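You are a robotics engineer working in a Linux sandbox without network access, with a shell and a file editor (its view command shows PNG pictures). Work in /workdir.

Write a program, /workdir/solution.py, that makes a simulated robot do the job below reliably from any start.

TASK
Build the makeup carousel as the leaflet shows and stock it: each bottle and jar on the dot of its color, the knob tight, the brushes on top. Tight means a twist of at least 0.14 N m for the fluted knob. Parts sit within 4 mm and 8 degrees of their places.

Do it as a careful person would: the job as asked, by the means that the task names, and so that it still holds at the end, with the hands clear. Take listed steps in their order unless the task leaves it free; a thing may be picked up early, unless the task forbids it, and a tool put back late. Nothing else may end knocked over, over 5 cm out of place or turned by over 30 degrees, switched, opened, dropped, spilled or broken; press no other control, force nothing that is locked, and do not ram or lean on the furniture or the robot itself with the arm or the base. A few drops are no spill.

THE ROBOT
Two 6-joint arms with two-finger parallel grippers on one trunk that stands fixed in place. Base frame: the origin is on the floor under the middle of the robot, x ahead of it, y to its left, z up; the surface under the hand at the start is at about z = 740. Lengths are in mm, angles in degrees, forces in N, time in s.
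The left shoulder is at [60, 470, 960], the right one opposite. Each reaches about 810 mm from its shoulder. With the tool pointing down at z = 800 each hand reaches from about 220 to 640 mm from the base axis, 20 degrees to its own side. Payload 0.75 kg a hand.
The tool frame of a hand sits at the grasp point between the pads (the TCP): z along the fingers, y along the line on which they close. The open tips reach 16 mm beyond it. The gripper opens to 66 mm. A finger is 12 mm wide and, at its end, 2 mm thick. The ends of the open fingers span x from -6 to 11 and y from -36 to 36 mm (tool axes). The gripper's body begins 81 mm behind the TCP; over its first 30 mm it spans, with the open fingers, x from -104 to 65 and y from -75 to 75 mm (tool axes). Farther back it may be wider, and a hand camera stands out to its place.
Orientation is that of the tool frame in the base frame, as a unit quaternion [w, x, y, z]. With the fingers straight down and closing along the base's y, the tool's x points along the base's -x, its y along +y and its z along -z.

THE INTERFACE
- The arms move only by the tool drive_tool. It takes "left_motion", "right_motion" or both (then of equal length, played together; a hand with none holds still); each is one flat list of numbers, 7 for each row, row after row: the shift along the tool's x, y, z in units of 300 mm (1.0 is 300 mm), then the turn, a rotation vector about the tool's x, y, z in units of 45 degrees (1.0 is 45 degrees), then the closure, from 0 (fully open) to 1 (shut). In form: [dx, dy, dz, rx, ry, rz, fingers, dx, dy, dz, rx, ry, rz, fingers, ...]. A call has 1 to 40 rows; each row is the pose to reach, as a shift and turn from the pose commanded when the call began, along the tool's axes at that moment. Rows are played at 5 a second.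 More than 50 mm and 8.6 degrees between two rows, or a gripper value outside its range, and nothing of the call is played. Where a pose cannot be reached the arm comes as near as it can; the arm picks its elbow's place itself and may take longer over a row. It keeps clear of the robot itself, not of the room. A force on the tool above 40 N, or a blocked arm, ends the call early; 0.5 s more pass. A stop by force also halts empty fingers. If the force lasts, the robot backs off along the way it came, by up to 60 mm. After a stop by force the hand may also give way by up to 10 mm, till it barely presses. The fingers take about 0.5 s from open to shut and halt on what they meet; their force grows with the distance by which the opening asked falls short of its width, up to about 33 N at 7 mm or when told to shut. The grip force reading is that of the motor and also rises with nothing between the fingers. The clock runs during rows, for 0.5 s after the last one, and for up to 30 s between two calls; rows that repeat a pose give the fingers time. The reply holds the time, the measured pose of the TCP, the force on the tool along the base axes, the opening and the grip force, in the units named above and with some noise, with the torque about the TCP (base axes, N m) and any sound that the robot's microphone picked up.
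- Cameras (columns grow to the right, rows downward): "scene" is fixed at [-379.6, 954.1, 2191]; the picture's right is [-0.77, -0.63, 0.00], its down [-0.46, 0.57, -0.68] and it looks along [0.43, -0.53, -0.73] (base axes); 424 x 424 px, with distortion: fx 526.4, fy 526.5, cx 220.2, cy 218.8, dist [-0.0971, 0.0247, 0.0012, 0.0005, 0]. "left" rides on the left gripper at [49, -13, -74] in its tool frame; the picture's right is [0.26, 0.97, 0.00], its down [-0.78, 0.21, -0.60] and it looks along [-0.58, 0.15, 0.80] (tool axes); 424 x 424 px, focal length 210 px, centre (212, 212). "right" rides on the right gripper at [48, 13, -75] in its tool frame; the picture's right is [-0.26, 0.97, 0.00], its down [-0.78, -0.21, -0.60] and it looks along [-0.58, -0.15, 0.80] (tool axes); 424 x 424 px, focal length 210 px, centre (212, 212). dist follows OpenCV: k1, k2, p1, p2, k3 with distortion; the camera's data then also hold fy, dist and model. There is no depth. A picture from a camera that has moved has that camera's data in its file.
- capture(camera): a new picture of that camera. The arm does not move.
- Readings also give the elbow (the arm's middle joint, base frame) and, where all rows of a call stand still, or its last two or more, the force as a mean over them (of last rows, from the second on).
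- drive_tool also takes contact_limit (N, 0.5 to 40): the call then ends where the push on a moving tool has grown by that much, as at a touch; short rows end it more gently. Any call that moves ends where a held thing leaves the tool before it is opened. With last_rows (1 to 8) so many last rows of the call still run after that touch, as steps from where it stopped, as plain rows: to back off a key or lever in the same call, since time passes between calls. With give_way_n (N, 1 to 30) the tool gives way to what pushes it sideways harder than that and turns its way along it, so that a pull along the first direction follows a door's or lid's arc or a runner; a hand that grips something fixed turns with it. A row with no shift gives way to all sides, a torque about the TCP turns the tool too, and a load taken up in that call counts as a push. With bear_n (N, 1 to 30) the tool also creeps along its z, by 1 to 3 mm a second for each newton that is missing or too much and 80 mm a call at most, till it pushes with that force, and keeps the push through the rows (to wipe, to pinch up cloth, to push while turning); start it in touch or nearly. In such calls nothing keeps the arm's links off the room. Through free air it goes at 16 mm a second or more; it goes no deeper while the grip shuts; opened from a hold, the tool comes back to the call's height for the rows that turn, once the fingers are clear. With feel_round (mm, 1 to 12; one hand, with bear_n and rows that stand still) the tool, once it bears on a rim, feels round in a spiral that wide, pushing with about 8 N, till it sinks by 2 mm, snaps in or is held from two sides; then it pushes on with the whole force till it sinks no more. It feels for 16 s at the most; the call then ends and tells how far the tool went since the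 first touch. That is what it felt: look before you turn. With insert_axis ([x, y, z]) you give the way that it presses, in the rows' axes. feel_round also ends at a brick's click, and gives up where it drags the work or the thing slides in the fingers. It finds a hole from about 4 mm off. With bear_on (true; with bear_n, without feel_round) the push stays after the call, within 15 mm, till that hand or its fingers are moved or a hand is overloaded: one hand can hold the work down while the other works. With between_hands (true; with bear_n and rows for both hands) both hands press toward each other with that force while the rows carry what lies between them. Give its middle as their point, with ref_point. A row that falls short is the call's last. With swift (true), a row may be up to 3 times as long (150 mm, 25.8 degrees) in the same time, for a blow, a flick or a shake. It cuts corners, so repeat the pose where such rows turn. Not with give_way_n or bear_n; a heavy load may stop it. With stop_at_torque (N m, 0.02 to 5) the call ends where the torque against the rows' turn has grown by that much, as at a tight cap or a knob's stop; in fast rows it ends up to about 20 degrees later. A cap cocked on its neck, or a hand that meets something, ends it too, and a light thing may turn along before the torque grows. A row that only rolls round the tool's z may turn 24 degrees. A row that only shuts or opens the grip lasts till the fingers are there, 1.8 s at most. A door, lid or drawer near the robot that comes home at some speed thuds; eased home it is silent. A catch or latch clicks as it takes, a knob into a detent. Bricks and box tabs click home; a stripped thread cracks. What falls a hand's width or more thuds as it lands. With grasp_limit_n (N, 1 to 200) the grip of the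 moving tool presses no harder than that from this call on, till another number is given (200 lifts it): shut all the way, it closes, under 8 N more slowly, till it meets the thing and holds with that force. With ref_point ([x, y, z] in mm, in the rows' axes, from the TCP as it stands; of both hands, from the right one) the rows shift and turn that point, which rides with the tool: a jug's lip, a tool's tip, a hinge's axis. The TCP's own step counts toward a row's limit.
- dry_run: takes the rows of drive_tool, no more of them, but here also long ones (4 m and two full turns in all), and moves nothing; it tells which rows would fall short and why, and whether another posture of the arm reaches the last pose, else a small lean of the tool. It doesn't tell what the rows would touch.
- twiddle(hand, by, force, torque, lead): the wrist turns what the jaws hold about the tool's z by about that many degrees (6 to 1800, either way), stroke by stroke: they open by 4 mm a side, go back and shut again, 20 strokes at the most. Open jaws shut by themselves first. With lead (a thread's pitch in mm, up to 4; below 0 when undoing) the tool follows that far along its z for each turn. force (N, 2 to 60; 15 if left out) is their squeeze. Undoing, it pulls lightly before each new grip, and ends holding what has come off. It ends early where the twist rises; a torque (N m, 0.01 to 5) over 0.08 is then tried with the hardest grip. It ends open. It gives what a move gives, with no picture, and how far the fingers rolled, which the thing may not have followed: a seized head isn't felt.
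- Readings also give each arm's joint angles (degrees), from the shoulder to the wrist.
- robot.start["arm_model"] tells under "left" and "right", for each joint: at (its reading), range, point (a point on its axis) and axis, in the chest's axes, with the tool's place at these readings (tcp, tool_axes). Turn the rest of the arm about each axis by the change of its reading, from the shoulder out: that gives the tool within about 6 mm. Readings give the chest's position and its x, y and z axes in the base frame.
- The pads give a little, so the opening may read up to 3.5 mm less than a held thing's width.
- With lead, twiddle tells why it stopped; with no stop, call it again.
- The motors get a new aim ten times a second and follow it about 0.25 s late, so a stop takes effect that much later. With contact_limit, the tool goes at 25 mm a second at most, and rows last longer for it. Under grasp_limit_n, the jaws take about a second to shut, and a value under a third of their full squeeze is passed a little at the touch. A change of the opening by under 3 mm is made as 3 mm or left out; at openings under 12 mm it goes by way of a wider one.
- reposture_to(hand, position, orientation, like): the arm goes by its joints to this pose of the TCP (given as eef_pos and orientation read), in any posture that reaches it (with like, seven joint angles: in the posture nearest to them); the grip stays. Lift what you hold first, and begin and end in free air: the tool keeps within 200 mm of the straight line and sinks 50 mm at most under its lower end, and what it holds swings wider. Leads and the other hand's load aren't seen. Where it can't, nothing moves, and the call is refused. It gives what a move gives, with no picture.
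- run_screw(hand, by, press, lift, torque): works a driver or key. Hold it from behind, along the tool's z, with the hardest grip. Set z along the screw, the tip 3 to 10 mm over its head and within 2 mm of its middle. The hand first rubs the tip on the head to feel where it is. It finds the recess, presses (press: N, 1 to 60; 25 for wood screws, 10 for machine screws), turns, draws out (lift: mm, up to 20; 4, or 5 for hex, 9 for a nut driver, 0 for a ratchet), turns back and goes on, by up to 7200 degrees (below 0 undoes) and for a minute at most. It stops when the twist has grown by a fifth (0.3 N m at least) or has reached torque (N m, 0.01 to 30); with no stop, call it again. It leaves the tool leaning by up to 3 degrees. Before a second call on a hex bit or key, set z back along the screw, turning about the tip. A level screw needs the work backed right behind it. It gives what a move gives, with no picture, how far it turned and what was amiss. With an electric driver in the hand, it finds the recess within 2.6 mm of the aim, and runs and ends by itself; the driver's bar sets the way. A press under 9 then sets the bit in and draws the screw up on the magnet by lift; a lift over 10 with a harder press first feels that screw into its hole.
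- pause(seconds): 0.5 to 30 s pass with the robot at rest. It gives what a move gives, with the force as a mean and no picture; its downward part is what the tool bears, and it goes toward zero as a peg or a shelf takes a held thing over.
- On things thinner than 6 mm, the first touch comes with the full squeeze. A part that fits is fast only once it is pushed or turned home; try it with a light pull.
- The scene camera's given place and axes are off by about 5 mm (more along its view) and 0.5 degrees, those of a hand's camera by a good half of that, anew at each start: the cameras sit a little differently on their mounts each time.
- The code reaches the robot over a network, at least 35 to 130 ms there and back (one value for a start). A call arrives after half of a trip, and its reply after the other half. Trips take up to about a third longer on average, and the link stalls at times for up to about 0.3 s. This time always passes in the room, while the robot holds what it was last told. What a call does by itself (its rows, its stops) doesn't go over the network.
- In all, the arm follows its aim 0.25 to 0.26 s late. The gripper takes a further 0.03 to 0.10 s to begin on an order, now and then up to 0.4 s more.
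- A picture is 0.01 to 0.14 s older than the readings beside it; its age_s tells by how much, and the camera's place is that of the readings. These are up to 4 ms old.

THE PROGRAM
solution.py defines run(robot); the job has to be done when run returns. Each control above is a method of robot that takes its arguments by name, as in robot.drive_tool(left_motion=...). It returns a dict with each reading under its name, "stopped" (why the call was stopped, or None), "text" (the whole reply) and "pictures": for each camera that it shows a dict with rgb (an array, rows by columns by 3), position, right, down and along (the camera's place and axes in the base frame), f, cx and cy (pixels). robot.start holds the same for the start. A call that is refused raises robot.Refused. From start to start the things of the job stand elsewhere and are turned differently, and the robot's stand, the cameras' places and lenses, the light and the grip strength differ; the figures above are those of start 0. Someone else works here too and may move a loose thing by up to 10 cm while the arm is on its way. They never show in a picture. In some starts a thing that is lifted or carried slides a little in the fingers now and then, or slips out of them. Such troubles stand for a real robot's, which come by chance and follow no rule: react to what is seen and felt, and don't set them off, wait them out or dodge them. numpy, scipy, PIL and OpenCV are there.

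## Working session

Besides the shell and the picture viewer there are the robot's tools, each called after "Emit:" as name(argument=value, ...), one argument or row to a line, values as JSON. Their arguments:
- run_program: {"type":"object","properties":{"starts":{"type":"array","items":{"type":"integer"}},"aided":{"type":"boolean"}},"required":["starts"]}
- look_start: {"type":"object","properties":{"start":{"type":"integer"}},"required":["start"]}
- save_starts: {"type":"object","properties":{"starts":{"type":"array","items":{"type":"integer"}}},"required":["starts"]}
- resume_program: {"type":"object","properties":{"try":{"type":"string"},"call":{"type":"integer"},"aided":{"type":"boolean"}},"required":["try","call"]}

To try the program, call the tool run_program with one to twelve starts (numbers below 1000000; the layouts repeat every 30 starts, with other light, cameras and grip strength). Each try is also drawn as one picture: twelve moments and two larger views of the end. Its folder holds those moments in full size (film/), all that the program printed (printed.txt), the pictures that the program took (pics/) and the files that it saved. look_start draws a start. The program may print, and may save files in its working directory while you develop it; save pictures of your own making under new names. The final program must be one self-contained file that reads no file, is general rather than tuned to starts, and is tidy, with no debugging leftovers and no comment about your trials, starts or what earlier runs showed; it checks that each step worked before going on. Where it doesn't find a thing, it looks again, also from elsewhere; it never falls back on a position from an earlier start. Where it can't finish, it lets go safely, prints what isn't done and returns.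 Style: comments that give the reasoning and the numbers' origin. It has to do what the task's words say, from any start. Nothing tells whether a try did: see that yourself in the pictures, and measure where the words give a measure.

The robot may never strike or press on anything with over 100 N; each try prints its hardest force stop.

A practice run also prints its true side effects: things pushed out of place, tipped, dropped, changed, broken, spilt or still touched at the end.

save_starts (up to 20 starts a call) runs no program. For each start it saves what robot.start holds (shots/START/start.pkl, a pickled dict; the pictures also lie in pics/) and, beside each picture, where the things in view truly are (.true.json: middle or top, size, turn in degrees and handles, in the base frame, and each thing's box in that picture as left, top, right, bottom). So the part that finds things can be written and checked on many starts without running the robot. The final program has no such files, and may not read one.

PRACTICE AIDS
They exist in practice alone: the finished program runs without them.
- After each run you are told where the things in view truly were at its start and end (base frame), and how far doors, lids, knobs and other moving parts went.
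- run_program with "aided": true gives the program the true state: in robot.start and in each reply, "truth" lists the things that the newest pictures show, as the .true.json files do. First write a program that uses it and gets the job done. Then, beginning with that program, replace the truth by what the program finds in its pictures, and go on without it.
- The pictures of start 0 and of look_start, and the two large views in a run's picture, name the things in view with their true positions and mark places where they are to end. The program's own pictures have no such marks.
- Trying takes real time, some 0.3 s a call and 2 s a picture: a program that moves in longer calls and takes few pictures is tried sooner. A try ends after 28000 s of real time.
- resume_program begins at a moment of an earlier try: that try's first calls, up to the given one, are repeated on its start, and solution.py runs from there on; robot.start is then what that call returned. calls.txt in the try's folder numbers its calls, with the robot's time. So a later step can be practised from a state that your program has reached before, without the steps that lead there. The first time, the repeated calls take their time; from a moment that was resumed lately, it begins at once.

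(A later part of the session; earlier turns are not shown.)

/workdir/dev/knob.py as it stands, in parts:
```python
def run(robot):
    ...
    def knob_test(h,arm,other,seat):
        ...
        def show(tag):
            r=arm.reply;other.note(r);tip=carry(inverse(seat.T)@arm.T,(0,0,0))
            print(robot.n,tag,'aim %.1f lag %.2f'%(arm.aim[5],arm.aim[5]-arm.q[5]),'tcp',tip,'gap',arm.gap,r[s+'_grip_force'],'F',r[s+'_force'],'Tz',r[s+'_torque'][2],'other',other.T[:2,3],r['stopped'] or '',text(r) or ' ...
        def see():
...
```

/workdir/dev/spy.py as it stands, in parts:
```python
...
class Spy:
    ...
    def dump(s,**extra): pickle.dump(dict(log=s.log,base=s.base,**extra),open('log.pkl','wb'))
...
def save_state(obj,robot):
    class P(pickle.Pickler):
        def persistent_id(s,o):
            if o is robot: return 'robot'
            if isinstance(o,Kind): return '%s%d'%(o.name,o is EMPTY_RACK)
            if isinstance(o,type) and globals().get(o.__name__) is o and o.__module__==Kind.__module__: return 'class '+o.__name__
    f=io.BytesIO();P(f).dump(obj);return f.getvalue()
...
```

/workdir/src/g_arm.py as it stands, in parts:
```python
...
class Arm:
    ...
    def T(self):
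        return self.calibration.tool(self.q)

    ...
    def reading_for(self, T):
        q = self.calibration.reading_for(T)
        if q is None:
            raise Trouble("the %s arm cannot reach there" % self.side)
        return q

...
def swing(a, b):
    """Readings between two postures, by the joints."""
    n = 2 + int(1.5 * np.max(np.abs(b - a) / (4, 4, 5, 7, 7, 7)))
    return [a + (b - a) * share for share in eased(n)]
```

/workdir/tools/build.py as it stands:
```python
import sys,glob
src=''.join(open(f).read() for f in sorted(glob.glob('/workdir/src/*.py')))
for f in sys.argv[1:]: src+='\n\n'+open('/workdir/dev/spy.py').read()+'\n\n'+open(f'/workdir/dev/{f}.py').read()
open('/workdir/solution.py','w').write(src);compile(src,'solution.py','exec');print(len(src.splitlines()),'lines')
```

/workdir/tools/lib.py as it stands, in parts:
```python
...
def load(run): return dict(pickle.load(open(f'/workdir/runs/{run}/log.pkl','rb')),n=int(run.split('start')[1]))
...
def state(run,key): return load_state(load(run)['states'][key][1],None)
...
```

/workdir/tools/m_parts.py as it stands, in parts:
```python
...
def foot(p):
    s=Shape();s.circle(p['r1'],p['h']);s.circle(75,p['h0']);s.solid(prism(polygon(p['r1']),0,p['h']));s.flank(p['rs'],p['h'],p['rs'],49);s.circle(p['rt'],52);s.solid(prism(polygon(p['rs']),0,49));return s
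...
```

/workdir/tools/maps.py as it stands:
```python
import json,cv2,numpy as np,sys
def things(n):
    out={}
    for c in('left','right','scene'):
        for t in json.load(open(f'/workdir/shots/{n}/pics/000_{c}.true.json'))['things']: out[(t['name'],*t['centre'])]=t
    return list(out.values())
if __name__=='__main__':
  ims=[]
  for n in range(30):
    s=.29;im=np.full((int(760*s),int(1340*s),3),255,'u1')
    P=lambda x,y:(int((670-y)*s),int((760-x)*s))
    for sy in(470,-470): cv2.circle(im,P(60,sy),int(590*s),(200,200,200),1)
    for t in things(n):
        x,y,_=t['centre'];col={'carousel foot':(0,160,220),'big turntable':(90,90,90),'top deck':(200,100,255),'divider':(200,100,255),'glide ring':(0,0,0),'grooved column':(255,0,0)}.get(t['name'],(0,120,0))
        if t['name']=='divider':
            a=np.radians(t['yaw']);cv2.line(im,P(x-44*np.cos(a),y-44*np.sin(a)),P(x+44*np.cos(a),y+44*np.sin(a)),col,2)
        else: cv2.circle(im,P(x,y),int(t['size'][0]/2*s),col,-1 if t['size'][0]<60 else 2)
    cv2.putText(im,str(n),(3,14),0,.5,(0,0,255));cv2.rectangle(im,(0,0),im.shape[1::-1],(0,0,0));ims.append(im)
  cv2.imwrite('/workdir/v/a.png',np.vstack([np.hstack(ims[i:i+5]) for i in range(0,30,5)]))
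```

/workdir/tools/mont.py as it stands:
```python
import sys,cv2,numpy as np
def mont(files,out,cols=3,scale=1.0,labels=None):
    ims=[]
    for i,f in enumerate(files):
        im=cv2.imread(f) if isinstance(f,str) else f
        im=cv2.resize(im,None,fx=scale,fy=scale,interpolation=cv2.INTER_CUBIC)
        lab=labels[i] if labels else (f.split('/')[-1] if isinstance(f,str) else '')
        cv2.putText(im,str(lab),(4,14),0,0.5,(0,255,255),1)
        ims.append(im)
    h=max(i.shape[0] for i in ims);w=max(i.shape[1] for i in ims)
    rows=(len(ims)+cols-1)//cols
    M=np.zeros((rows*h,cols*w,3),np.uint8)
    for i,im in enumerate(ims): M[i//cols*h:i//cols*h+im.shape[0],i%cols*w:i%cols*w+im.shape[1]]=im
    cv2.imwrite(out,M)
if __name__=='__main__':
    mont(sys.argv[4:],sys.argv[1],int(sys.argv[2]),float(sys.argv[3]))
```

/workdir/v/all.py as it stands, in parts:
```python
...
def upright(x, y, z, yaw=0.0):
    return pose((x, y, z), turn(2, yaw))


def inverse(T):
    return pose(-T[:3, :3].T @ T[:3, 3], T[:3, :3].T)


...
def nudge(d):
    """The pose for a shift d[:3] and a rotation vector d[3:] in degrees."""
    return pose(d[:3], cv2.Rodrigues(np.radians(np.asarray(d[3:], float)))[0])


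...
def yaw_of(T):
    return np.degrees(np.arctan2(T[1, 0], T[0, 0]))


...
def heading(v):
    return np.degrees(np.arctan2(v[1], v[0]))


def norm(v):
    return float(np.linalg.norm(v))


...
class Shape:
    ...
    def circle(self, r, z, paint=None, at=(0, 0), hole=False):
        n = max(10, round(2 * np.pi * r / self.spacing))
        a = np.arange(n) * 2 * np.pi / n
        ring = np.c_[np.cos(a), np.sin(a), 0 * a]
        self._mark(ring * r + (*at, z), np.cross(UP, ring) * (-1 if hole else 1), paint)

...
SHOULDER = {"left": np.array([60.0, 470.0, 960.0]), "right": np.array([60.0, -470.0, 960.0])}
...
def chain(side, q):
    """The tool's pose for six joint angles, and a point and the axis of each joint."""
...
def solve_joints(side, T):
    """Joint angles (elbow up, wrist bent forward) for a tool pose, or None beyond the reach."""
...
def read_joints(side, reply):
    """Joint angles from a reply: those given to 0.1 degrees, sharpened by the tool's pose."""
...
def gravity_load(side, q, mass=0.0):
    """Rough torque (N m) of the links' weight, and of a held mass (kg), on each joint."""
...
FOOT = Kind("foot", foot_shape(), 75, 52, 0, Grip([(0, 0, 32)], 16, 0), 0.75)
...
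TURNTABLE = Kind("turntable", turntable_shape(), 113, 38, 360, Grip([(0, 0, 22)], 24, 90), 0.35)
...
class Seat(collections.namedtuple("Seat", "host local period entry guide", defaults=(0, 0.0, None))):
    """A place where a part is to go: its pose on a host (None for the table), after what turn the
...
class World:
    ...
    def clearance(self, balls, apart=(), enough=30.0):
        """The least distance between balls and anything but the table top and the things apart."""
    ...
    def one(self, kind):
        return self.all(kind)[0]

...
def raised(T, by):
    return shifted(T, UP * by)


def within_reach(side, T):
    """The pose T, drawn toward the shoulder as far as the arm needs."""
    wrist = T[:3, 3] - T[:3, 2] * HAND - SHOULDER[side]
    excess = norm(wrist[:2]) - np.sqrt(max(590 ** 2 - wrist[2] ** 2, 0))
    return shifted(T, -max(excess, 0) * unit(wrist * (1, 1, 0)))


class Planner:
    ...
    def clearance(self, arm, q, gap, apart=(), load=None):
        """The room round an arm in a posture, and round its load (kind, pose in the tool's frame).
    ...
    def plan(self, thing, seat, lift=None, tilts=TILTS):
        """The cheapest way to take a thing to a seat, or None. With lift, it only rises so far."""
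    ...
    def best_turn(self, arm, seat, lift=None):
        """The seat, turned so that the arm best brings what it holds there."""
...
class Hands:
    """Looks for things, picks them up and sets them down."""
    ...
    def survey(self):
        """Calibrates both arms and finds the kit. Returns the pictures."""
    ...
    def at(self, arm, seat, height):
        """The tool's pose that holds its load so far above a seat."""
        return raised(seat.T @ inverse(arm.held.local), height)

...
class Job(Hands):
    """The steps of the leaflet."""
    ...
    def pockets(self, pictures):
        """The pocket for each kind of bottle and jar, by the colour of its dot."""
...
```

View /workdir/runs/028_start0/film.png

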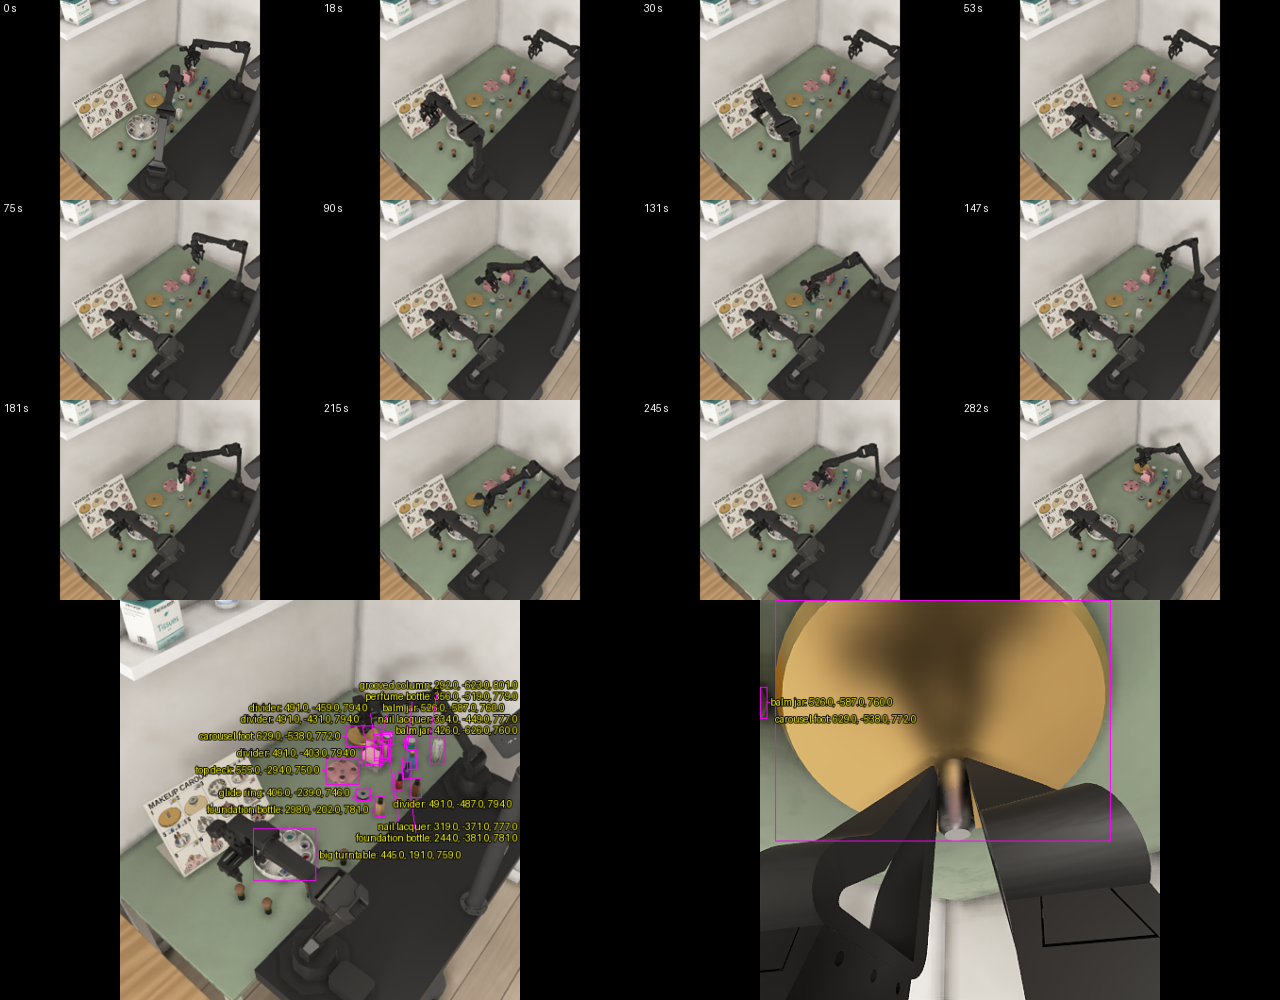

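```bash
cd /workdir; for r in 028_start0 028_start2; do python3 - <<E
import pickle,numpy as np
np.set_printoptions(linewidth=200,suppress=True,precision=2)
L=pickle.load(open('runs/$r/log.pkl','rb'))
s='right' if '$r'.endswith('0') else 'left'
for i,(n,kw,r) in enumerate(L['log']):
    if i>=len(L['log'])-13 and n!='capture':
        f=[t for t in r.get('truth',[]) if 'foot' in t['name']]
        print(i,n,len(kw.get(s+'_motion',[]))//7,r['time'],r[s+'_eef_pos'],r[s+'_force'],r[s+'_finger_gap'],r[s+'_joint angles'],r['stopped'],f and (f[0]['centre'],f[0].get('tilt')))
E
done; cat runs/028_start0/printed.txt | head -40
```

```text
118 drive_tool 3 255.8 [556.3, -72.9, 809.8] [14.7, 11.9, -3.4] 38.1 [40.5, 56.7, 0.0, 48.0, -6.8, 57.4, 7.2] None ([556.0, -73.0, 766.0], 0)
119 drive_tool 9 258.2 [555.6, -71.7, 777.2] [0.2, 0.7, 3.1] 38.1 [40.4, 59.5, 0.0, 48.8, -6.3, 53.6, 7.6] None ([556.0, -73.0, 766.0], 0)
120 drive_tool 2 259.4 [555.7, -72.2, 776.0] [4.0, 3.2, 5.3] 15.4 [40.3, 59.5, 0.0, 49.1, -6.3, 53.3, 7.6] None ([556.0, -73.0, 766.0], 0)
121 drive_tool 9 261.9 [554.6, -73.2, 779.6] [16.3, 14.0, -19.4] 15.4 [40.4, 59.6, 0.0, 48.1, -6.3, 55.2, 7.5] None ([555.0, -74.0, 770.0], 1)
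122 drive_tool 20 265.5 [419.3, -71.7, 769.4] [-9.7, -7.9, 2.6] 15.4 [45.2, 42.8, 0.0, 83.7, 11.6, 40.4, -43.2] stopped in row 16 (right hand): the force on the tool passed its limit at 40 N (the readings are from after the stop); the commanded pose is now the measured one ([423.0, -66.0, 766.0], 0)
123 reposture_to 0 266.3 [419.4, -71.9, 769.4] [-2.3, -2.1, 7.8] 15.4 [45.1, 42.8, 0.0, 83.7, 11.7, 40.4, -43.3] None ([423.0, -66.0, 766.0], 0)
124 drive_tool 4 267.8 [417.9, -74.2, 769.4] [9.3, 8.9, -13.5] 15.4 [45.3, 42.3, 0.0, 84.6, 11.0, 39.9, -42.6] None ([422.0, -69.0, 766.0], 0)
125 drive_tool 20 272.5 [566.4, -237.7, 915.9] [-13.1, -6.5, -8.7] 15.4 [25.2, 33.3, 0.0, 70.0, -1.9, 62.0, -9.4] None ([571.0, -236.0, 910.0], 2)
126 drive_tool 20 277.1 [647.4, -534.8, 834.5] [-0.2, -0.4, -2.4] 15.4 [-2.4, 44.9, 0.0, 66.4, -14.5, 53.0, 30.2] None ([651.0, -541.0, 825.0], 2)
127 drive_tool 4 278.5 [646.2, -534.7, 796.8] [1.2, 0.8, -3.1] 15.4 [-2.4, 47.9, 0.0, 68.3, -15.5, 48.0, 31.9] None ([649.0, -542.0, 788.0], 2)
129 drive_tool 19 281.1 [632.5, -532.6, 796.2] [0.2, -0.3, -2.4] 15.4 [-2.4, 48.0, 0.0, 67.3, -13.8, 53.6, 29.6] stopped in row 5 (right hand): the force on the tool passed its limit at 40 N (the readings are from after the stop); the commanded pose is now the measured one ([635.0, -539.0, 787.0], 3)
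130 reposture_to 0 281.9 [625.9, -531.9, 782.0] [-5.5, -0.2, -2.9] 15.4 [-2.4, 49.2, 0.0, 67.7, -13.5, 53.7, 29.6] None ([629.0, -538.0, 772.0], 5)
107 drive_tool 13 220.9 [577.9, 65.1, 816.5] [-15.0, 11.5, 0.4] 65.0 [36.7, 55.5, 0.0, 51.2, 6.0, 46.9, -7.5] None ([576.0, 60.0, 766.0], 0)
109 drive_tool 2 222.1 [578.6, 65.8, 816.5] [-8.7, 7.1, 2.7] 38.0 [36.7, 55.5, 0.0, 51.2, 5.4, 46.9, -7.2] None ([576.0, 60.0, 766.0], 0)
110 drive_tool 3 223.3 [577.9, 63.5, 809.4] [1.9, 0.0, 2.7] 38.0 [36.8, 56.0, 0.0, 51.9, 6.3, 45.3, -7.9] None ([576.0, 60.0, 766.0], 0)
111 drive_tool 8 225.5 [576.8, 64.1, 776.8] [-2.7, 1.7, 3.1] 38.0 [36.8, 58.9, 0.0, 52.5, 6.7, 41.9, -8.4] None ([576.0, 60.0, 766.0], 0)
112 drive_tool 2 226.5 [577.2, 63.1, 777.5] [-12.3, 8.6, 0.9] 38.0 [36.8, 58.9, 0.0, 52.5, 6.7, 41.7, -8.4] None ([576.0, 60.0, 766.0], 0)
113 drive_tool 2 227.7 [577.6, 62.9, 777.6] [3.9, -2.6, 2.1] 15.5 [36.8, 58.9, 0.0, 52.5, 6.7, 41.5, -8.5] None ([576.0, 60.0, 766.0], 0)
114 drive_tool 8 229.9 [577.5, 63.8, 781.2] [11.9, -8.8, -20.3] 15.5 [36.8, 58.9, 0.0, 51.6, 6.4, 43.2, -8.3] None ([576.0, 61.0, 770.0], 1)
115 drive_tool 20 233.3 [488.9, 42.2, 773.7] [-11.1, 9.5, 2.7] 15.5 [47.5, 49.2, 0.0, 72.5, -14.0, 33.9, 31.5] stopped in row 15 (left hand): the force on the tool passed its limit at 40 N (the readings are from after the stop); the commanded pose is now the measured one ([489.0, 36.0, 766.0], 0)
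116 reposture_to 0 234.1 [489.2, 42.1, 773.7] [-3.6, 3.5, 7.8] 15.5 [47.4, 49.2, 0.0, 72.5, -14.0, 33.8, 31.5] None ([489.0, 36.0, 766.0], 0)
117 drive_tool 4 235.4 [489.6, 41.1, 773.9] [12.9, -14.4, -12.0] 15.5 [47.4, 49.2, 0.0, 72.8, -13.8, 33.2, 31.0] None ([489.0, 35.0, 766.0], 0)
118 drive_tool 20 237.4 [482.1, 48.5, 774.0] [0.5, -0.4, 5.2] 15.5 [47.4, 49.0, 0.0, 71.9, -11.8, 38.1, 29.6] stopped in row 6 (left hand): the force on the tool passed its limit at 40 N (the readings are from after the stop); the commanded pose is now the measured one ([482.0, 43.0, 766.0], 0)
119 reposture_to 0 238.2 [482.2, 48.5, 774.0] [-2.9, 2.4, 9.6] 15.5 [47.4, 49.0, 0.0, 71.9, -11.8, 38.1, 29.7] None ([482.0, 43.0, 766.0], 0)
MARK survey1 49 84
49 dots [ 0.25 -0.42 -0.27 -0.44  0.09 -0.5   0.36  0.64 -0.72  0.86  0.16 -0.87 -0.15  0.38 -0.39  0.26 -0.06 -0.4   0.33 -0.05 -0.91]
49 order (0, 1)
49 order (2, 3)
49 order (4,)
49 order (5, 6)
49 stow teal jar right 0.0 [ 430. -625.]
52 spot teal jar [-0.45  0.12  0.01 -0.01] 0.74 0.63
54 spot teal jar [-0.01 -0.1   0.04 -0.  ] 0.91 0.65
58 grip 39.4 [0.48 0.35 0.09 0.01 0.2  0.22]
62 held [-0.25  0.2  -0.1   0.   -0.67 -0.03] 0.95 0.48
64 lowered -2 [-0.24  2.64  1.91  0.11 -0.29  0.15] [-0.8, 1.9, 12.6]
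66 lowered -3 [ 1.91  1.54  1.49  0.02 -0.5  -0.18] [-7.3, 2.9, 11.4]
68 stow column right 0.1 [ 295. -625.]
72 spot column [0.16 0.16 0.07 0.4 ] 0.88 0.44
74 spot column [ 0.13 -0.35  0.02 -0.01] 0.9 0.48
81 grip 45.6 [-1.65 -0.59  0.2   0.47  0.05 -0.14]
86 held [-0.95 -0.07  0.79 -0.27 -0.2   0.92] 0.93 0.42
88 lowered -2 [-4.82  0.17  1.22  0.15  0.5   0.14] [-0.2, 3.2, 15.3]
90 stow knob right 0.1 [ 265. -280.]
94 spot knob [-0.48  0.71 -0.01 -0.  ] 0.88 0.56
96 spot knob [ 0.52 -0.4  -0.07 -0.08] 0.89 0.57
102 grip 28.6 [ 1.23  0.6  -0.05  0.22  0.53  0.27]
106 held [ 0.39  0.09  0.23  0.23 -1.08 -0.39] 0.96 0.43
108 lowered -2 [ 1.37 -0.24 -0.3   0.03 -0.27 -0.1 ] [0.4, -0.3, 10.1]
114 spot foot [ 1.54 -0.56 -0.06 -0.  ] 0.91 0.85
116 spot foot [ 0.65  0.06 -0.04 -0.  ] 0.84 0.54
120 grip 15.4 [ 0.02  0.23  0.68 -0.28  0.03  0.33]
the right arm was stopped; trying again
128 held [-0.32  0.28  0.12 -0.1  -0.61  0.35] 0.32 0.38
128 slid? [-6.4  -0.15 -3.67 -0.34 -0.63  0.42] 0.7 0.38
MARK end1 130 223
Traceback (most recent call last):
  File "solution.py", line 1808, in persist
    return step(thing, *details)
  File "solution.py", line 1869, in place_foot
    arm.line(self.at(arm, seat, 18), 15)
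    ~~~~~~~~^^^^^^^^^^^^^^^^^^^^^^^^^^^^
  File "solution.py", line 916, in line
    self.track(self.straight(self.T, T, step), free)
```

```bash
cd /workdir; ls runs; cat dev/survey.py; cat tools/t10.py; grep -n "trying\|MARK\|stow\|plan\|found" runs/028_start1/printed.txt | head -40
```

```text
002_start1
004_start0
005_start16
006_start16
007_start16
008_start16
008_start18
009_start16
009_start5
010_start0
010_start1
010_start17
010_start2
010_start3
010_start8
011_start13
011_start14
011_start20
011_start21
011_start22
011_start29
011_start3
011_start4
012_start7
013_start7
014_start7
015_start7
016_start7
017_start7
018_start7
019_start7
020_start7
021_start7
022_start7
023_start3
023_start7
024_start7
025_start3
026_start3
027_start5
028_start0
028_start1
028_start2
VIEWS=((260,440,1030,15,-10),(420,480,1090,105,-20),(480,500,1090,90,-10),(400,500,1040,-30,0),(360,380,1060,15,-20),(340,260,1030,15,-20),(460,180,1060,-60,-10),(360,60,1000,60,-10),(260,100,1030,30,-10))
def view(side,x,y,z,yaw,tilt):
    s=MIRROR[side];return pose((x,-y*s,z),turn(2,yaw*s)@turn(1,-tilt)@POINTING_DOWN)
def run(robot):
    robot=Spy(robot);arms={s:Arm(robot,s) for s in('left','right')};shots=[]
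    park=lambda a:a.swing(view(a.side,300,470,1080,0,0))
    for a in arms.values(): park(a)
    for a in arms.values():
        for v in VIEWS:
            if not a.swing(view(a.side,*v)): print(a.reply['text'][:300])
            r=robot.capture(camera=a.side);shots.append((a.side,a.q,a.gap,r))
        park(a)
    robot.dump(shots=shots)
from lib import *
import maps
class FakeArm(Arm):
    def __init__(s,side):
        s.side=side;s.calibration=Calibration(side);s.held=None;s.gap=66;s.q=solve_joints(side,rest_pose(side))
class FakeTable(Table):
    def __init__(s,near):
        c=np.moveaxis(np.mgrid[:170,:340],0,-1)*5.+s.CORNER;s.bare=np.minimum(c[...,0]-near,c[...,1]+640);s.open=c[...,1]+660
def fake(n):
    w=World();by=collections.defaultdict(list)
    for t in maps.things(n): by[t['name']].append(upright(*t['centre'][:2],740,t['yaw']))
    for name,kinds in {'carousel foot':[FOOT],'glide ring':[RING],'big turntable':[TURNTABLE],'top deck':[DECK],'grooved column':[COLUMN],'perfume bottle':[PERFUME],'balm jar':JARS[::-1],'nail lacquer':LACQUERS[::-1],'foundation bottle':FOUNDATIONS,'kabuki brush':[BRUSH]*4}.items():
        w.things+=[Thing(k,T) for k,T in zip(kinds,by[name])]
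    w.things.append(Thing(RACK,upright(*np.mean([T[:2,3] for T in by['divider']],0),740,yaw_of(by['divider'][0]))));w.unpack_rack()
    w.table=FakeTable(min(t.spot[0]-t.kind.radius for t in w.things)-35);arms=[FakeArm('left'),FakeArm('right')];return w,arms,Planner(w,arms)
if __name__=='__main__':
  for n in range(30):
    w,arms,pl=fake(n);t0=time.time();spot,discs,bl=pl.site();f=w.one(FOOT);o=[]
    for t in bl:
        for seat in pl.parking(t,discs,arms[1:] if t.spot[1]<50 else arms[:1]):
            p=pl.plan(t,[seat])
            if p: t.put(seat.T);break
        o.append(f'{t.name[-8:]}:{p and p.arm.side[0]}{p and round(p.cost,1)}')
    p=pl.plan(f,[Seat(None,upright(*spot,740))],lift=20)
    print(n,f.spot.astype(int),spot.astype(int),[round(norm(spot-SHOULDER[s][:2])) for s in SHOULDER],p and (p.arm.side,round(p.cost,1)),*o,round(time.time()-t0,1))
1:MARK survey1 50 95
7:50 stow red lacquer left 0.0 [370. 305.]
13:68 stow yellow jar right 0.1 [ 325. -385.]
19:87 stow knob left 0.4 [565. 620.]
30:MARK foot1 128 232
31:128 plan glide ring left 1.7 10
45:MARK glide ring1 152 267
46:152 plan turntable left 0.4 10
51:no free way for the left arm; trying again
55:181 found turntable [414.8  500.34] 2
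56:181 plan turntable left 0.4 10
61:no free way for the left arm; trying again
65:211 found turntable [414.91 499.42] 2
66:211 plan turntable left 0.4 10
71:no free way for the left arm; trying again
75:292 found turntable [414.24 500.12] 18
76:292 plan turntable left 0.4 10
81:no free way for the left arm; trying again
85:319 found turntable [414.89 500.39] 1
86:319 plan turntable left 0.4 10
91:no free way for the left arm; trying again
95:346 found turntable [414.5  500.81] 1
96:MARK end1 346 611
```

```bash
cd /workdir; for r in 025_start3 024_start7 027_start5 028_start1; do python3 - <<E
import pickle,numpy as np
np.set_printoptions(linewidth=200,suppress=True,precision=2)
L=pickle.load(open('runs/$r/log.pkl','rb'))
print('$r')
for i,(n,kw,r) in enumerate(L['log']):
    if n=='drive_tool':
        s='left' if 'left_motion' in kw else 'right'
        f=[t for t in r.get('truth',[]) if 'foot' in t['name']]
        if f and 14<r[s+'_finger_gap']<16.3 and np.linalg.norm(np.subtract(f[0]['centre'],r[s+'_eef_pos']))<40:
            print(i,s,len(kw.get(s+'_motion',[]))//7,r['time'],r[s+'_eef_pos'],r[s+'_force'],r[s+'_finger_gap'],r[s+'_joint angles'],r['stopped'],f and (f[0]['centre'],f[0].get('tilt')))
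E
done
```

```text
025_start3
118 left 2 264.6 [393.2, 28.2, 780.6] [1.0, -3.5, 7.2] 15.5 [55.7, 48.1, 0.0, 69.4, -9.1, 55.9, 61.2] None ([396.0, 32.0, 766.0], 0)
119 left 8 266.8 [391.7, 29.6, 785.4] [12.2, -16.5, -20.8] 15.5 [55.6, 48.0, 0.0, 68.5, -8.6, 58.1, 60.8] None ([394.0, 33.0, 771.0], 1)
120 left 20 271.4 [348.3, -41.1, 803.4] [-7.7, 14.0, -4.0] 15.5 [58.2, 50.1, 0.0, 61.1, 8.4, 58.0, -42.7] None ([350.0, -37.0, 787.0], 2)
121 left 6 273.1 [344.6, -48.6, 804.4] [-1.0, 4.4, -4.1] 15.5 [58.5, 52.2, 0.0, 56.7, 9.4, 61.6, -52.5] None ([347.0, -45.0, 788.0], 1)
122 left 7 275.1 [342.4, -46.1, 786.5] [-4.3, 6.2, -3.1] 15.5 [58.5, 53.5, 0.0, 57.8, 9.6, 60.0, -53.4] None ([344.0, -42.0, 770.0], 1)
123 left 4 276.4 [343.8, -48.0, 783.8] [-6.3, 11.1, -2.6] 15.5 [58.5, 54.0, 0.0, 57.4, 9.6, 59.5, -52.9] None ([346.0, -44.0, 767.0], 1)
124 left 3 277.6 [341.6, -45.8, 782.6] [11.0, -18.4, -12.4] 15.5 [58.6, 53.9, 0.0, 57.9, 9.6, 59.6, -53.5] None ([344.0, -42.0, 766.0], 0)
125 left 3 278.8 [341.9, -48.2, 782.6] [-9.0, 13.6, -2.7] 15.5 [58.5, 54.0, 0.0, 57.7, 9.9, 59.1, -53.3] None ([344.0, -44.0, 766.0], 0)
024_start7
103 left 2 221.3 [426.2, 45.5, 779.5] [-6.4, 9.4, 0.6] 15.4 [52.3, 50.7, 0.0, 64.5, -10.1, 59.8, 54.5] None ([425.0, 47.0, 766.0], 0)
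104 left 8 223.6 [422.4, 48.7, 783.1] [11.0, -13.4, -21.2] 15.4 [52.3, 50.6, 0.0, 63.8, -9.3, 62.3, 53.8] None ([421.0, 50.0, 770.0], 1)
105 left 15 227.2 [332.5, -30.1, 802.8] [-5.9, 15.6, -3.6] 15.4 [65.0, 51.0, 0.0, 59.3, -11.4, 65.4, 67.4] None ([332.0, -29.0, 789.0], 2)
106 left 7 229.2 [329.4, -29.7, 784.4] [-2.1, 6.4, -3.5] 15.4 [65.1, 52.4, 0.0, 60.2, -10.9, 63.2, 67.9] None ([329.0, -29.0, 771.0], 2)
107 left 4 230.6 [331.4, -32.3, 781.2] [-3.2, 7.8, -1.9] 15.4 [65.2, 53.0, 0.0, 59.8, -11.6, 62.5, 68.0] None ([331.0, -31.0, 767.0], 1)
108 left 3 231.8 [329.0, -31.4, 780.9] [4.6, -11.1, -12.8] 15.4 [65.2, 53.0, 0.0, 59.8, -11.0, 63.0, 67.9] None ([328.0, -30.0, 767.0], 0)
109 left 4 233.3 [330.4, -33.1, 780.0] [-7.3, 15.4, -0.5] 15.4 [65.3, 53.3, 0.0, 59.4, -11.4, 62.7, 68.3] None ([330.0, -32.0, 766.0], 0)
027_start5
117 left 2 247.0 [508.6, 102.1, 782.6] [6.9, -5.8, 6.2] 15.6 [42.0, 50.4, 0.0, 64.9, -9.6, 53.6, 46.4] None ([512.0, 113.0, 766.0], 0)
118 left 8 249.3 [505.9, 103.6, 787.0] [10.3, -9.0, -20.5] 15.6 [42.0, 50.2, 0.0, 64.2, -9.0, 55.9, 45.8] None ([509.0, 114.0, 770.0], 1)
119 left 20 253.9 [386.0, -43.4, 804.0] [-10.5, 16.6, -4.4] 15.6 [57.9, 52.8, 0.0, 55.9, -1.2, 57.2, -1.1] None ([392.0, -32.0, 786.0], 1)
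120 left 1 254.7 [386.1, -43.5, 804.1] [-10.2, 16.6, -4.3] 15.6 [57.9, 52.9, 0.0, 55.8, -1.2, 57.2, -1.1] None ([392.0, -33.0, 786.0], 1)
121 left 7 256.8 [384.8, -44.0, 789.0] [1.2, -1.1, -1.9] 15.6 [58.1, 54.0, 0.0, 56.7, -1.5, 54.9, -1.2] None ([391.0, -33.0, 771.0], 2)
122 left 5 258.4 [385.5, -45.3, 785.7] [-4.5, 7.2, -3.1] 15.6 [58.0, 54.6, 0.0, 56.2, -1.2, 54.8, -1.4] None ([392.0, -34.0, 768.0], 2)
123 left 4 259.8 [383.6, -41.6, 784.0] [6.8, -10.6, -11.7] 15.6 [58.0, 54.5, 0.0, 56.6, -1.2, 55.4, -0.9] None ([390.0, -31.0, 766.0], 0)
124 left 4 261.2 [384.5, -42.8, 784.0] [-8.4, 14.0, 0.1] 15.6 [58.0, 54.5, 0.0, 56.5, -1.2, 55.0, -1.2] None ([391.0, -32.0, 766.0], 0)
028_start1
121 left 2 277.1 [379.3, 119.3, 781.4] [-0.4, 0.1, 1.2] 15.6 [50.6, 34.5, 0.0, 96.3, -10.6, 41.7, 63.0] None ([383.0, 127.0, 766.0], 0)
122 left 8 279.4 [381.1, 117.0, 803.8] [1.7, -2.1, -15.3] 15.6 [50.6, 32.0, 0.0, 95.5, -10.0, 44.5, 62.4] None ([385.0, 124.0, 788.0], 1)
123 left 20 284.1 [362.0, -17.6, 806.3] [-8.4, 12.2, -4.3] 15.6 [55.9, 46.6, 0.0, 67.5, 8.4, 54.6, -41.5] None ([366.0, -9.0, 789.0], 1)
124 left 7 286.2 [358.8, -36.6, 804.9] [-9.4, 15.2, -5.6] 15.6 [56.6, 51.3, 0.0, 58.4, 9.8, 60.8, -54.6] None ([363.0, -28.0, 787.0], 0)
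125 left 7 288.2 [355.5, -34.7, 784.6] [-6.6, 11.7, -3.1] 15.6 [56.7, 52.8, 0.0, 59.6, 10.0, 58.8, -55.3] None ([360.0, -26.0, 767.0], 0)
```

```bash
cd /workdir/tools; cat > t9.py <<'E'
from lib import *
rows=[]
for run in ['025_start3','024_start7','027_start5','028_start1','028_start0','028_start2','023_start3']:
    L=load(run)
    if L['base']: continue
    r0=L['log'][0][2];cmd={s:chain(s,read_joints(s,r0))[0] for s in SHOULDER};q0={s:read_joints(s,r0) for s in SHOULDER}
    for i,(n,kw,r) in enumerate(L['log'][1:],1):
        if n=='reposture_to': s=kw['hand'];cmd[s]=chain(s,read_joints(s,r))[0]
        if n!='drive_tool': continue
        s='left' if 'left_motion' in kw else 'right';m=np.reshape(kw[s+'_motion'],(-1,7))
        before=solve_joints(s,cmd[s]);cmd[s]=cmd[s]@nudge(m[-1,:6]*np.repeat((300,45),3));aim=solve_joints(s,cmd[s]);q=read_joints(s,r)
        held=[t['name'] for t in r.get('truth',[]) if r[s+'_grip_force']>5 and np.linalg.norm(np.subtract(t['centre'],r[s+'_eef_pos']))<30 and t['name'] in('carousel foot','big turntable')]
        mass={'carousel foot':.75,'big turntable':.35}[held[0]] if held else 0
        if aim is not None and before is not None and not r['stopped'] and aim[1]<before[1]-1 and (len(m)<2 or np.allclose(m[-1],m[-2]) ):
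            rows.append((gravity_load(s,q,mass)[1],q[1]-aim[1],mass,gravity_load(s,q,mass)[1]-gravity_load(s,q)[1],i))
rows=np.array(rows)
for lo in np.arange(2,14,1.):
    k=(rows[:,0]>=lo)&(rows[:,0]<lo+1)&(rows[:,2]==0)
    if k.any(): print(lo,k.sum(),np.percentile(rows[k,1],[5,50,95]))
print(rows[rows[:,2]>0][np.argsort(rows[rows[:,2]>0][:,0])])
E
python3 t9.py
```

```text
2.0 54 [0.01 0.34 0.89]
3.0 6 [0.44 0.66 0.82]
4.0 31 [0.55 0.76 1.04]
5.0 30 [-0.52  1.04  1.32]
6.0 45 [-0.1   1.25  1.68]
7.0 32 [0.59 1.43 1.92]
8.0 43 [1.38 1.71 2.16]
9.0 3 [1.81 2.   2.04]
[[  6.7    1.44   0.35   1.21 167.  ]
 [  6.95  -0.3    0.35   1.26 199.  ]
 [  6.95   0.05   0.35   1.25 337.  ]
 [  6.96   0.     0.35   1.25 228.  ]
 [  6.98   0.08   0.35   1.26 310.  ]
 [  7.09   1.34   0.35   1.26 336.  ]
 [  7.1    1.59   0.35   1.26 309.  ]
 [  7.12   1.74   0.35   1.26 227.  ]
 [  7.12   1.61   0.35   1.27 198.  ]
 [ 10.65   2.1    0.75   3.51 122.  ]
 [ 10.85   2.03   0.35   2.07 204.  ]
 [ 10.91   2.22   0.35   2.08 216.  ]
 [ 10.91   2.2    0.35   2.08 200.  ]
 [ 10.91   2.19   0.35   2.08 185.  ]
 [ 10.92   2.39   0.35   2.08 197.  ]
 [ 10.92   2.13   0.35   2.08 191.  ]
 [ 10.95   2.52   0.35   2.08 179.  ]
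 [ 11.91   2.98   0.75   3.92 124.  ]
 [ 11.95   1.73   0.75   3.77 152.  ]
 [ 12.54   4.37   0.75   4.04 119.  ]
 [ 12.59   4.43   0.75   4.05 119.  ]
 [ 12.8    4.36   0.75   4.08 104.  ]
 [ 13.03   4.27   0.75   4.24 118.  ]
 [ 13.05   2.33   0.75   4.18 108.  ]
 [ 13.17   2.81   0.75   4.46 117.  ]
 [ 13.3    2.61   0.75   4.31 124.  ]
 [ 13.32   2.58   0.75   4.32 124.  ]
 [ 13.58   2.68   0.75   4.45 123.  ]
 [ 14.11   5.07   0.75   4.66 121.  ]
 [ 14.3    4.53   0.75   4.84 114.  ]]
```

```bash
cd /workdir/tools; cat > t8.py <<'E'
from lib import *
h=state('028_start1','glide ring1');w=h.world;pl=h.planner
for t in w.things: print(t.name,t.T[:3,3])
tb=w.table
im=np.dstack([(tb.bare>0)*255,(tb.open>0)*255,tb.open*0]).astype('u1')
im=cv2.resize(im,None,fx=4,fy=4,interpolation=cv2.INTER_NEAREST)
for t in w.things: cv2.circle(im,tuple(((t.spot-tb.CORNER)/5*4)[::-1].astype(int)),int(t.kind.radius/5*4),(0,0,255),1)
cv2.imwrite('../v/tb.png',im[::-1,::-1])
tt=w.one(TURNTABLE);foot=w.one(FOOT)
yaw = heading(SHOULDER["left"][:2] - foot.spot) - 52 - yaw_of(foot.T)
seat=Seat(foot, upright(0, 0, 26, yaw), 90, 25, foot)
p=pl.plan(tt,seat);a=p.arm;a.q=a.reading_for(tt.T@p.grasp);a.gap=24;tt.parent,tt.local=a,inverse(p.grasp);a.held=tt
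s=pl.best_turn(a,seat);goal=h.at(a,s,50)
for height in (0,30,60,95,130):
    A=within_reach('left',raised(a.T,145+height));B=within_reach('left',raised(goal,145+height-76))
    print(height,[round(pl.clearance(a,q,24,[tt],(tt.kind,tt.local))) for q in swing(a.reading_for(A),a.reading_for(B))])
E
python3 t8.py
```

```text
turntable [399.09 501.6  740.  ]
foot [359.92 -19.8  740.  ]
deck [564.43 -67.34 740.  ]
rack [ 449.08 -263.47  740.  ]
perfume [ 328.76 -186.16  740.  ]
purple lacquer [ 281.73 -248.52  740.  ]
red lacquer [369.98 303.5  740.  ]
yellow jar [ 325.09 -381.89  740.  ]
teal jar [231.64 244.11 740.  ]
tan foundation [214.44 -74.64 740.  ]
brown foundation [ 212.17 -315.75  740.  ]
brush [269.6  340.92 740.  ]
brush [216.78 619.   740.  ]
brush [239.5  131.65 740.  ]
brush [219.72 481.99 740.  ]
glide ring [359.92 -19.8  754.  ]
column [504.09 261.4  740.  ]
knob [564.65 614.72 740.  ]
divider [ 432.34 -301.99  744.  ]
divider [ 443.5  -276.31  744.  ]
divider [ 454.65 -250.63  744.  ]
divider [ 465.81 -224.94  744.  ]
0 [30, 30, 30, 30, 30, 30, 30, 30, 30, 20, 7, 0, 0, 0, 0, 0, 0, 0, 0, 22, 30, 30, 30, 30, 30, 30, 30, 30, 30, 30, 30, 30, 30]
30 [30, 30, 30, 30, 30, 30, 30, 30, 30, 20, 7, 0, 0, 0, 0, 0, 0, 0, 0, 22, 30, 30, 30, 30, 30, 30, 30, 30, 30, 30, 30, 30, 30]
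60 [30, 30, 30, 30, 30, 30, 30, 30, 26, 15, 0, 0, 0, 0, 0, 0, 0, 0, 11, 30, 30, 30, 30, 30, 30, 30, 30, 30, 30, 30, 30, 30]
95 [30, 30, 30, 30, 30, 30, 30, 30, 30, 20, 5, 0, 0, 0, 0, 0, 0, 0, 11, 30, 30, 30, 30, 30, 30, 30, 30, 30, 30, 30, 30, 30]
130 [30, 30, 30, 30, 30, 30, 30, 30, 30, 25, 16, 5, 0, 0, 0, 1, 4, 7, 18, 30, 30, 30, 30, 30, 30, 30, 30, 30, 30, 30, 30, 30]
```

View /workdir/v/tb.png

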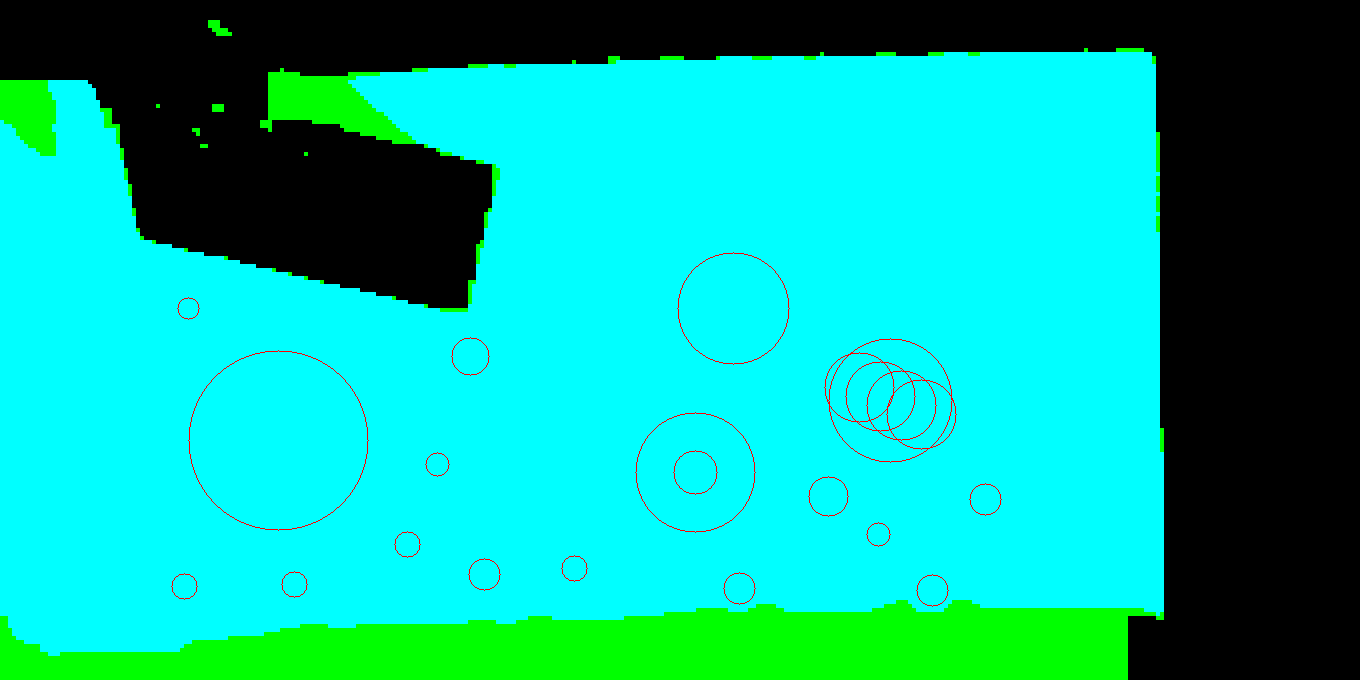

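View /workdir/runs/028_start1/film.png

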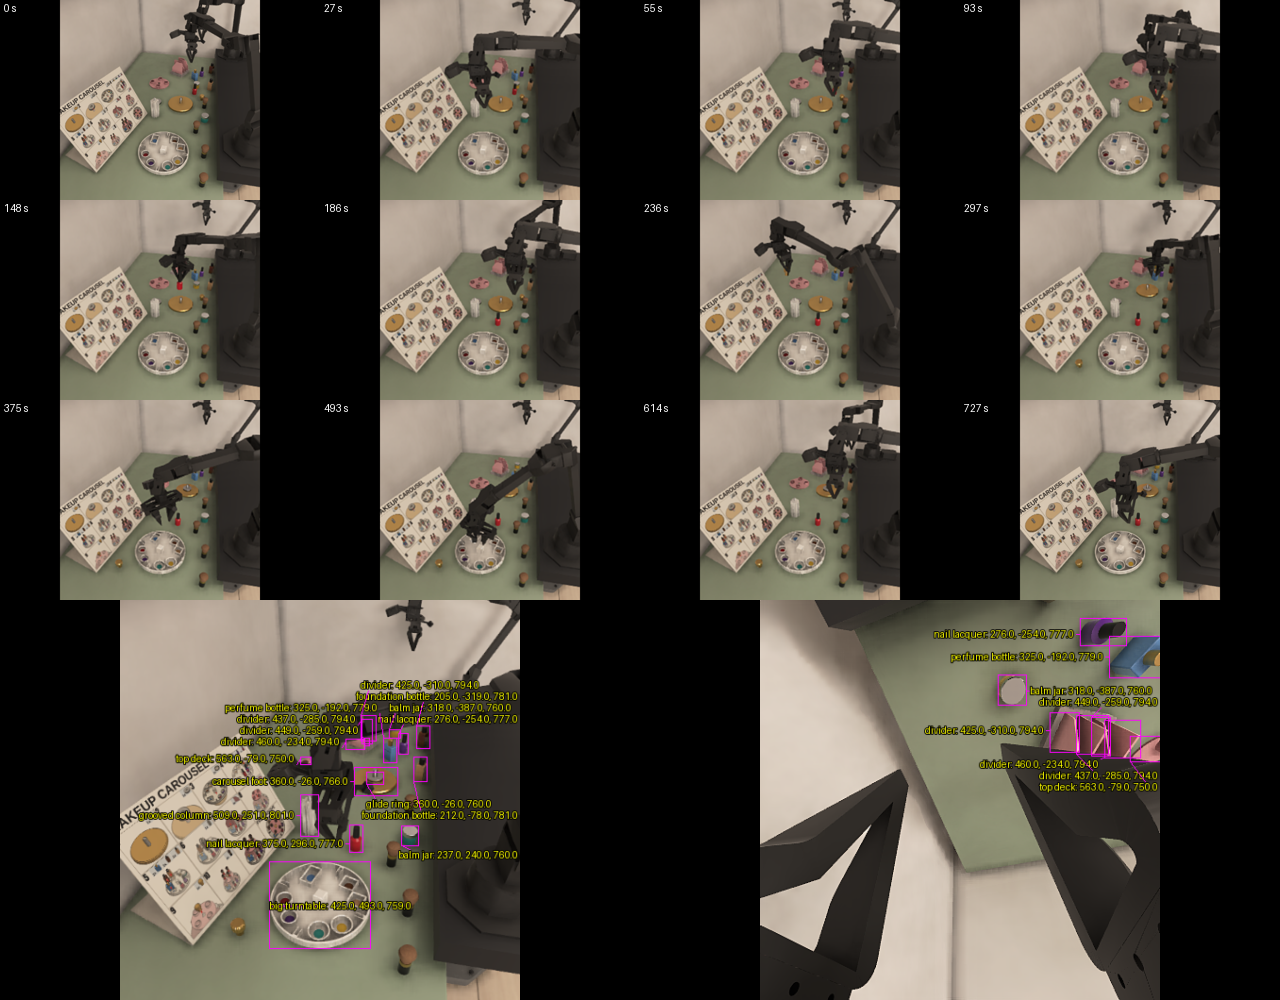

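```bash
cd /workdir/tools; cat > t9.py <<'E'
from lib import *
rows=[]
for run in ['025_start3','024_start7','027_start5','028_start1','028_start0','028_start2','023_start3']:
    L=load(run)
    if L['base']: continue
    r0=L['log'][0][2];cmd={s:chain(s,read_joints(s,r0))[0] for s in SHOULDER};q0={s:read_joints(s,r0) for s in SHOULDER}
    for i,(n,kw,r) in enumerate(L['log'][1:],1):
        if n=='reposture_to': s=kw['hand'];cmd[s]=chain(s,read_joints(s,r))[0]
        if n=='twiddle': break
        if n!='drive_tool': continue
        s='left' if 'left_motion' in kw else 'right';m=np.reshape(kw[s+'_motion'],(-1,7))
        path=[solve_joints(s,cmd[s])]+[solve_joints(s,cmd[s]@nudge(x[:6]*np.repeat((300,45),3))) for x in m];cmd[s]=cmd[s]@nudge(m[-1,:6]*np.repeat((300,45),3));q=read_joints(s,r);qb=q0[s];q0[s]=q
        if any(p is None for p in path) or r['stopped'] or len(m)<3 or not np.allclose(m[-1],m[-2]) or r[s+'_grip_force']>5: continue
        path=np.array(path)
        for j in range(6):
            d=np.diff(path[:,j]);k=np.flatnonzero(np.abs(d)>.02)
            if not len(k): continue
            way=np.sign(d[k[-1]]);run_=0
            for x in d[::-1]:
                if x*way<-.02: break
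                run_+=abs(x)
            if run_>2.5: rows.append((j,way,gravity_load(s,q)[j],path[-1,j]-q[j],s=='left',L['n']))
rows=np.array(rows)
for j in range(6):
    for way in(1,-1):
        k=(rows[:,0]==j)&(rows[:,1]==way);A=np.c_[np.ones(k.sum()),rows[k,2]];y=rows[k,3];w=np.ones(len(y))
        for _ in range(5): c=np.linalg.lstsq(A*w[:,None],y*w,rcond=None)[0];w=1/np.sqrt(1+((y-A@c)/.2)**2)
        print(j,way,k.sum(),c,'load',np.percentile(rows[k,2],[5,50,95]),'res',np.median(np.abs(y-A@c)).round(2),'const',np.median(y).round(2),np.median(np.abs(y-np.median(y))).round(2),np.array([np.median((y-A@c)[(rows[k,4]==l)&(rows[k,5]==n)]) for n in(3,7,5,1) for l in(0,1)]))
E
python3 t9.py 2>&1 | grep -v Warn
```

```text
0 1 126 [0.1 0. ] load [0. 0. 0.] res 0.2 const 0.09 0.19 [ 0.1  -0.76 -0.05 -0.4   0.08 -0.14  0.04 -0.2 ]
0 -1 120 [-0.14  0.  ] load [0. 0. 0.] res 0.16 const -0.13 0.16 [ 0.1  -0.12  0.13 -0.29  0.47 -0.05  0.61  0.  ]
1 1 238 [ 0.91 -0.1 ] load [4.64 6.77 8.62] res 0.17 const 0.25 0.18 [ 0.09  0.12 -0.22 -0.15 -0.08  0.07 -0.06  0.02]
1 -1 150 [ 0.17 -0.22] load [2.19 5.71 8.77] res 0.12 const -1.0 0.48 [ 0.07  0.1  -0.2  -0.3  -0.03  0.02  0.1   0.05]
2 1 166 [ 0.44 -0.08] load [2.34 3.38 3.56] res 0.27 const 0.18 0.27 [ 0.05 -0.31 -0.16  0.31  0.54  0.16 -0.08 -0.17]
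2 -1 158 [-1.64  0.39] load [3.04 3.38 3.59] res 0.31 const -0.33 0.31 [-0.04  0.04 -0.23  0.35  0.38 -0.13 -0.05  0.09]
3 1 71 [ 0.08 -1.13] load [-0.22 -0.02  0.05] res 0.26 const 0.14 0.27 [-0.06  0.3  -0.06  0.28 -0.25 -0.06 -0.25  1.06]
3 -1 71 [0.2  0.03] load [-0.08  0.03  0.17] res 0.41 const 0.21 0.41 [-0.4   0.24 -0.41  0.36 -0.69  0.01 -0.24  0.02]
4 1 159 [ 0.12 -0.74] load [-0.17  0.    0.24] res 0.18 const 0.11 0.2 [-0.09  0.16 -0.13 -0.04 -0.1  -0.02  0.08  0.1 ]
4 -1 214 [-0.27 -0.83] load [-0.16  0.02  0.27] res 0.18 const -0.3 0.2 [ 0.02 -0.01 -0.05 -0.13 -0.08  0.08 -0.09  0.11]
5 1 130 [ 0.12 18.58] load [-0.  0.  0.] res 0.25 const 0.12 0.27 [ 0.23 -0.58 -0.01 -0.56  0.09 -0.41  0.16 -0.4 ]
5 -1 133 [-0.26 -8.  ] load [-0. -0.  0.] res 0.23 const -0.26 0.23 [ 0.3  -0.16  0.15 -0.21  0.23 -0.02  0.23 -0.51]
```

```bash
cd /workdir; cat > dev/sv.py <<'E'
def run(robot):
    robot=Spy(robot);states={}
    Hands.log=lambda s,*a:print(robot.n,*a)
    h=Job(robot)
    try: h.pockets(h.survey())
    finally:
        states['survey1']=(robot.n,save_state(h,robot));robot.dump(states=states)
E
python3 tools/build.py sv; df -h /workdir | tail -1; du -sh runs
```

```text
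2070 lines
/dev/vda        252G  2.8G   79G   4% /
1.2G	runs
```

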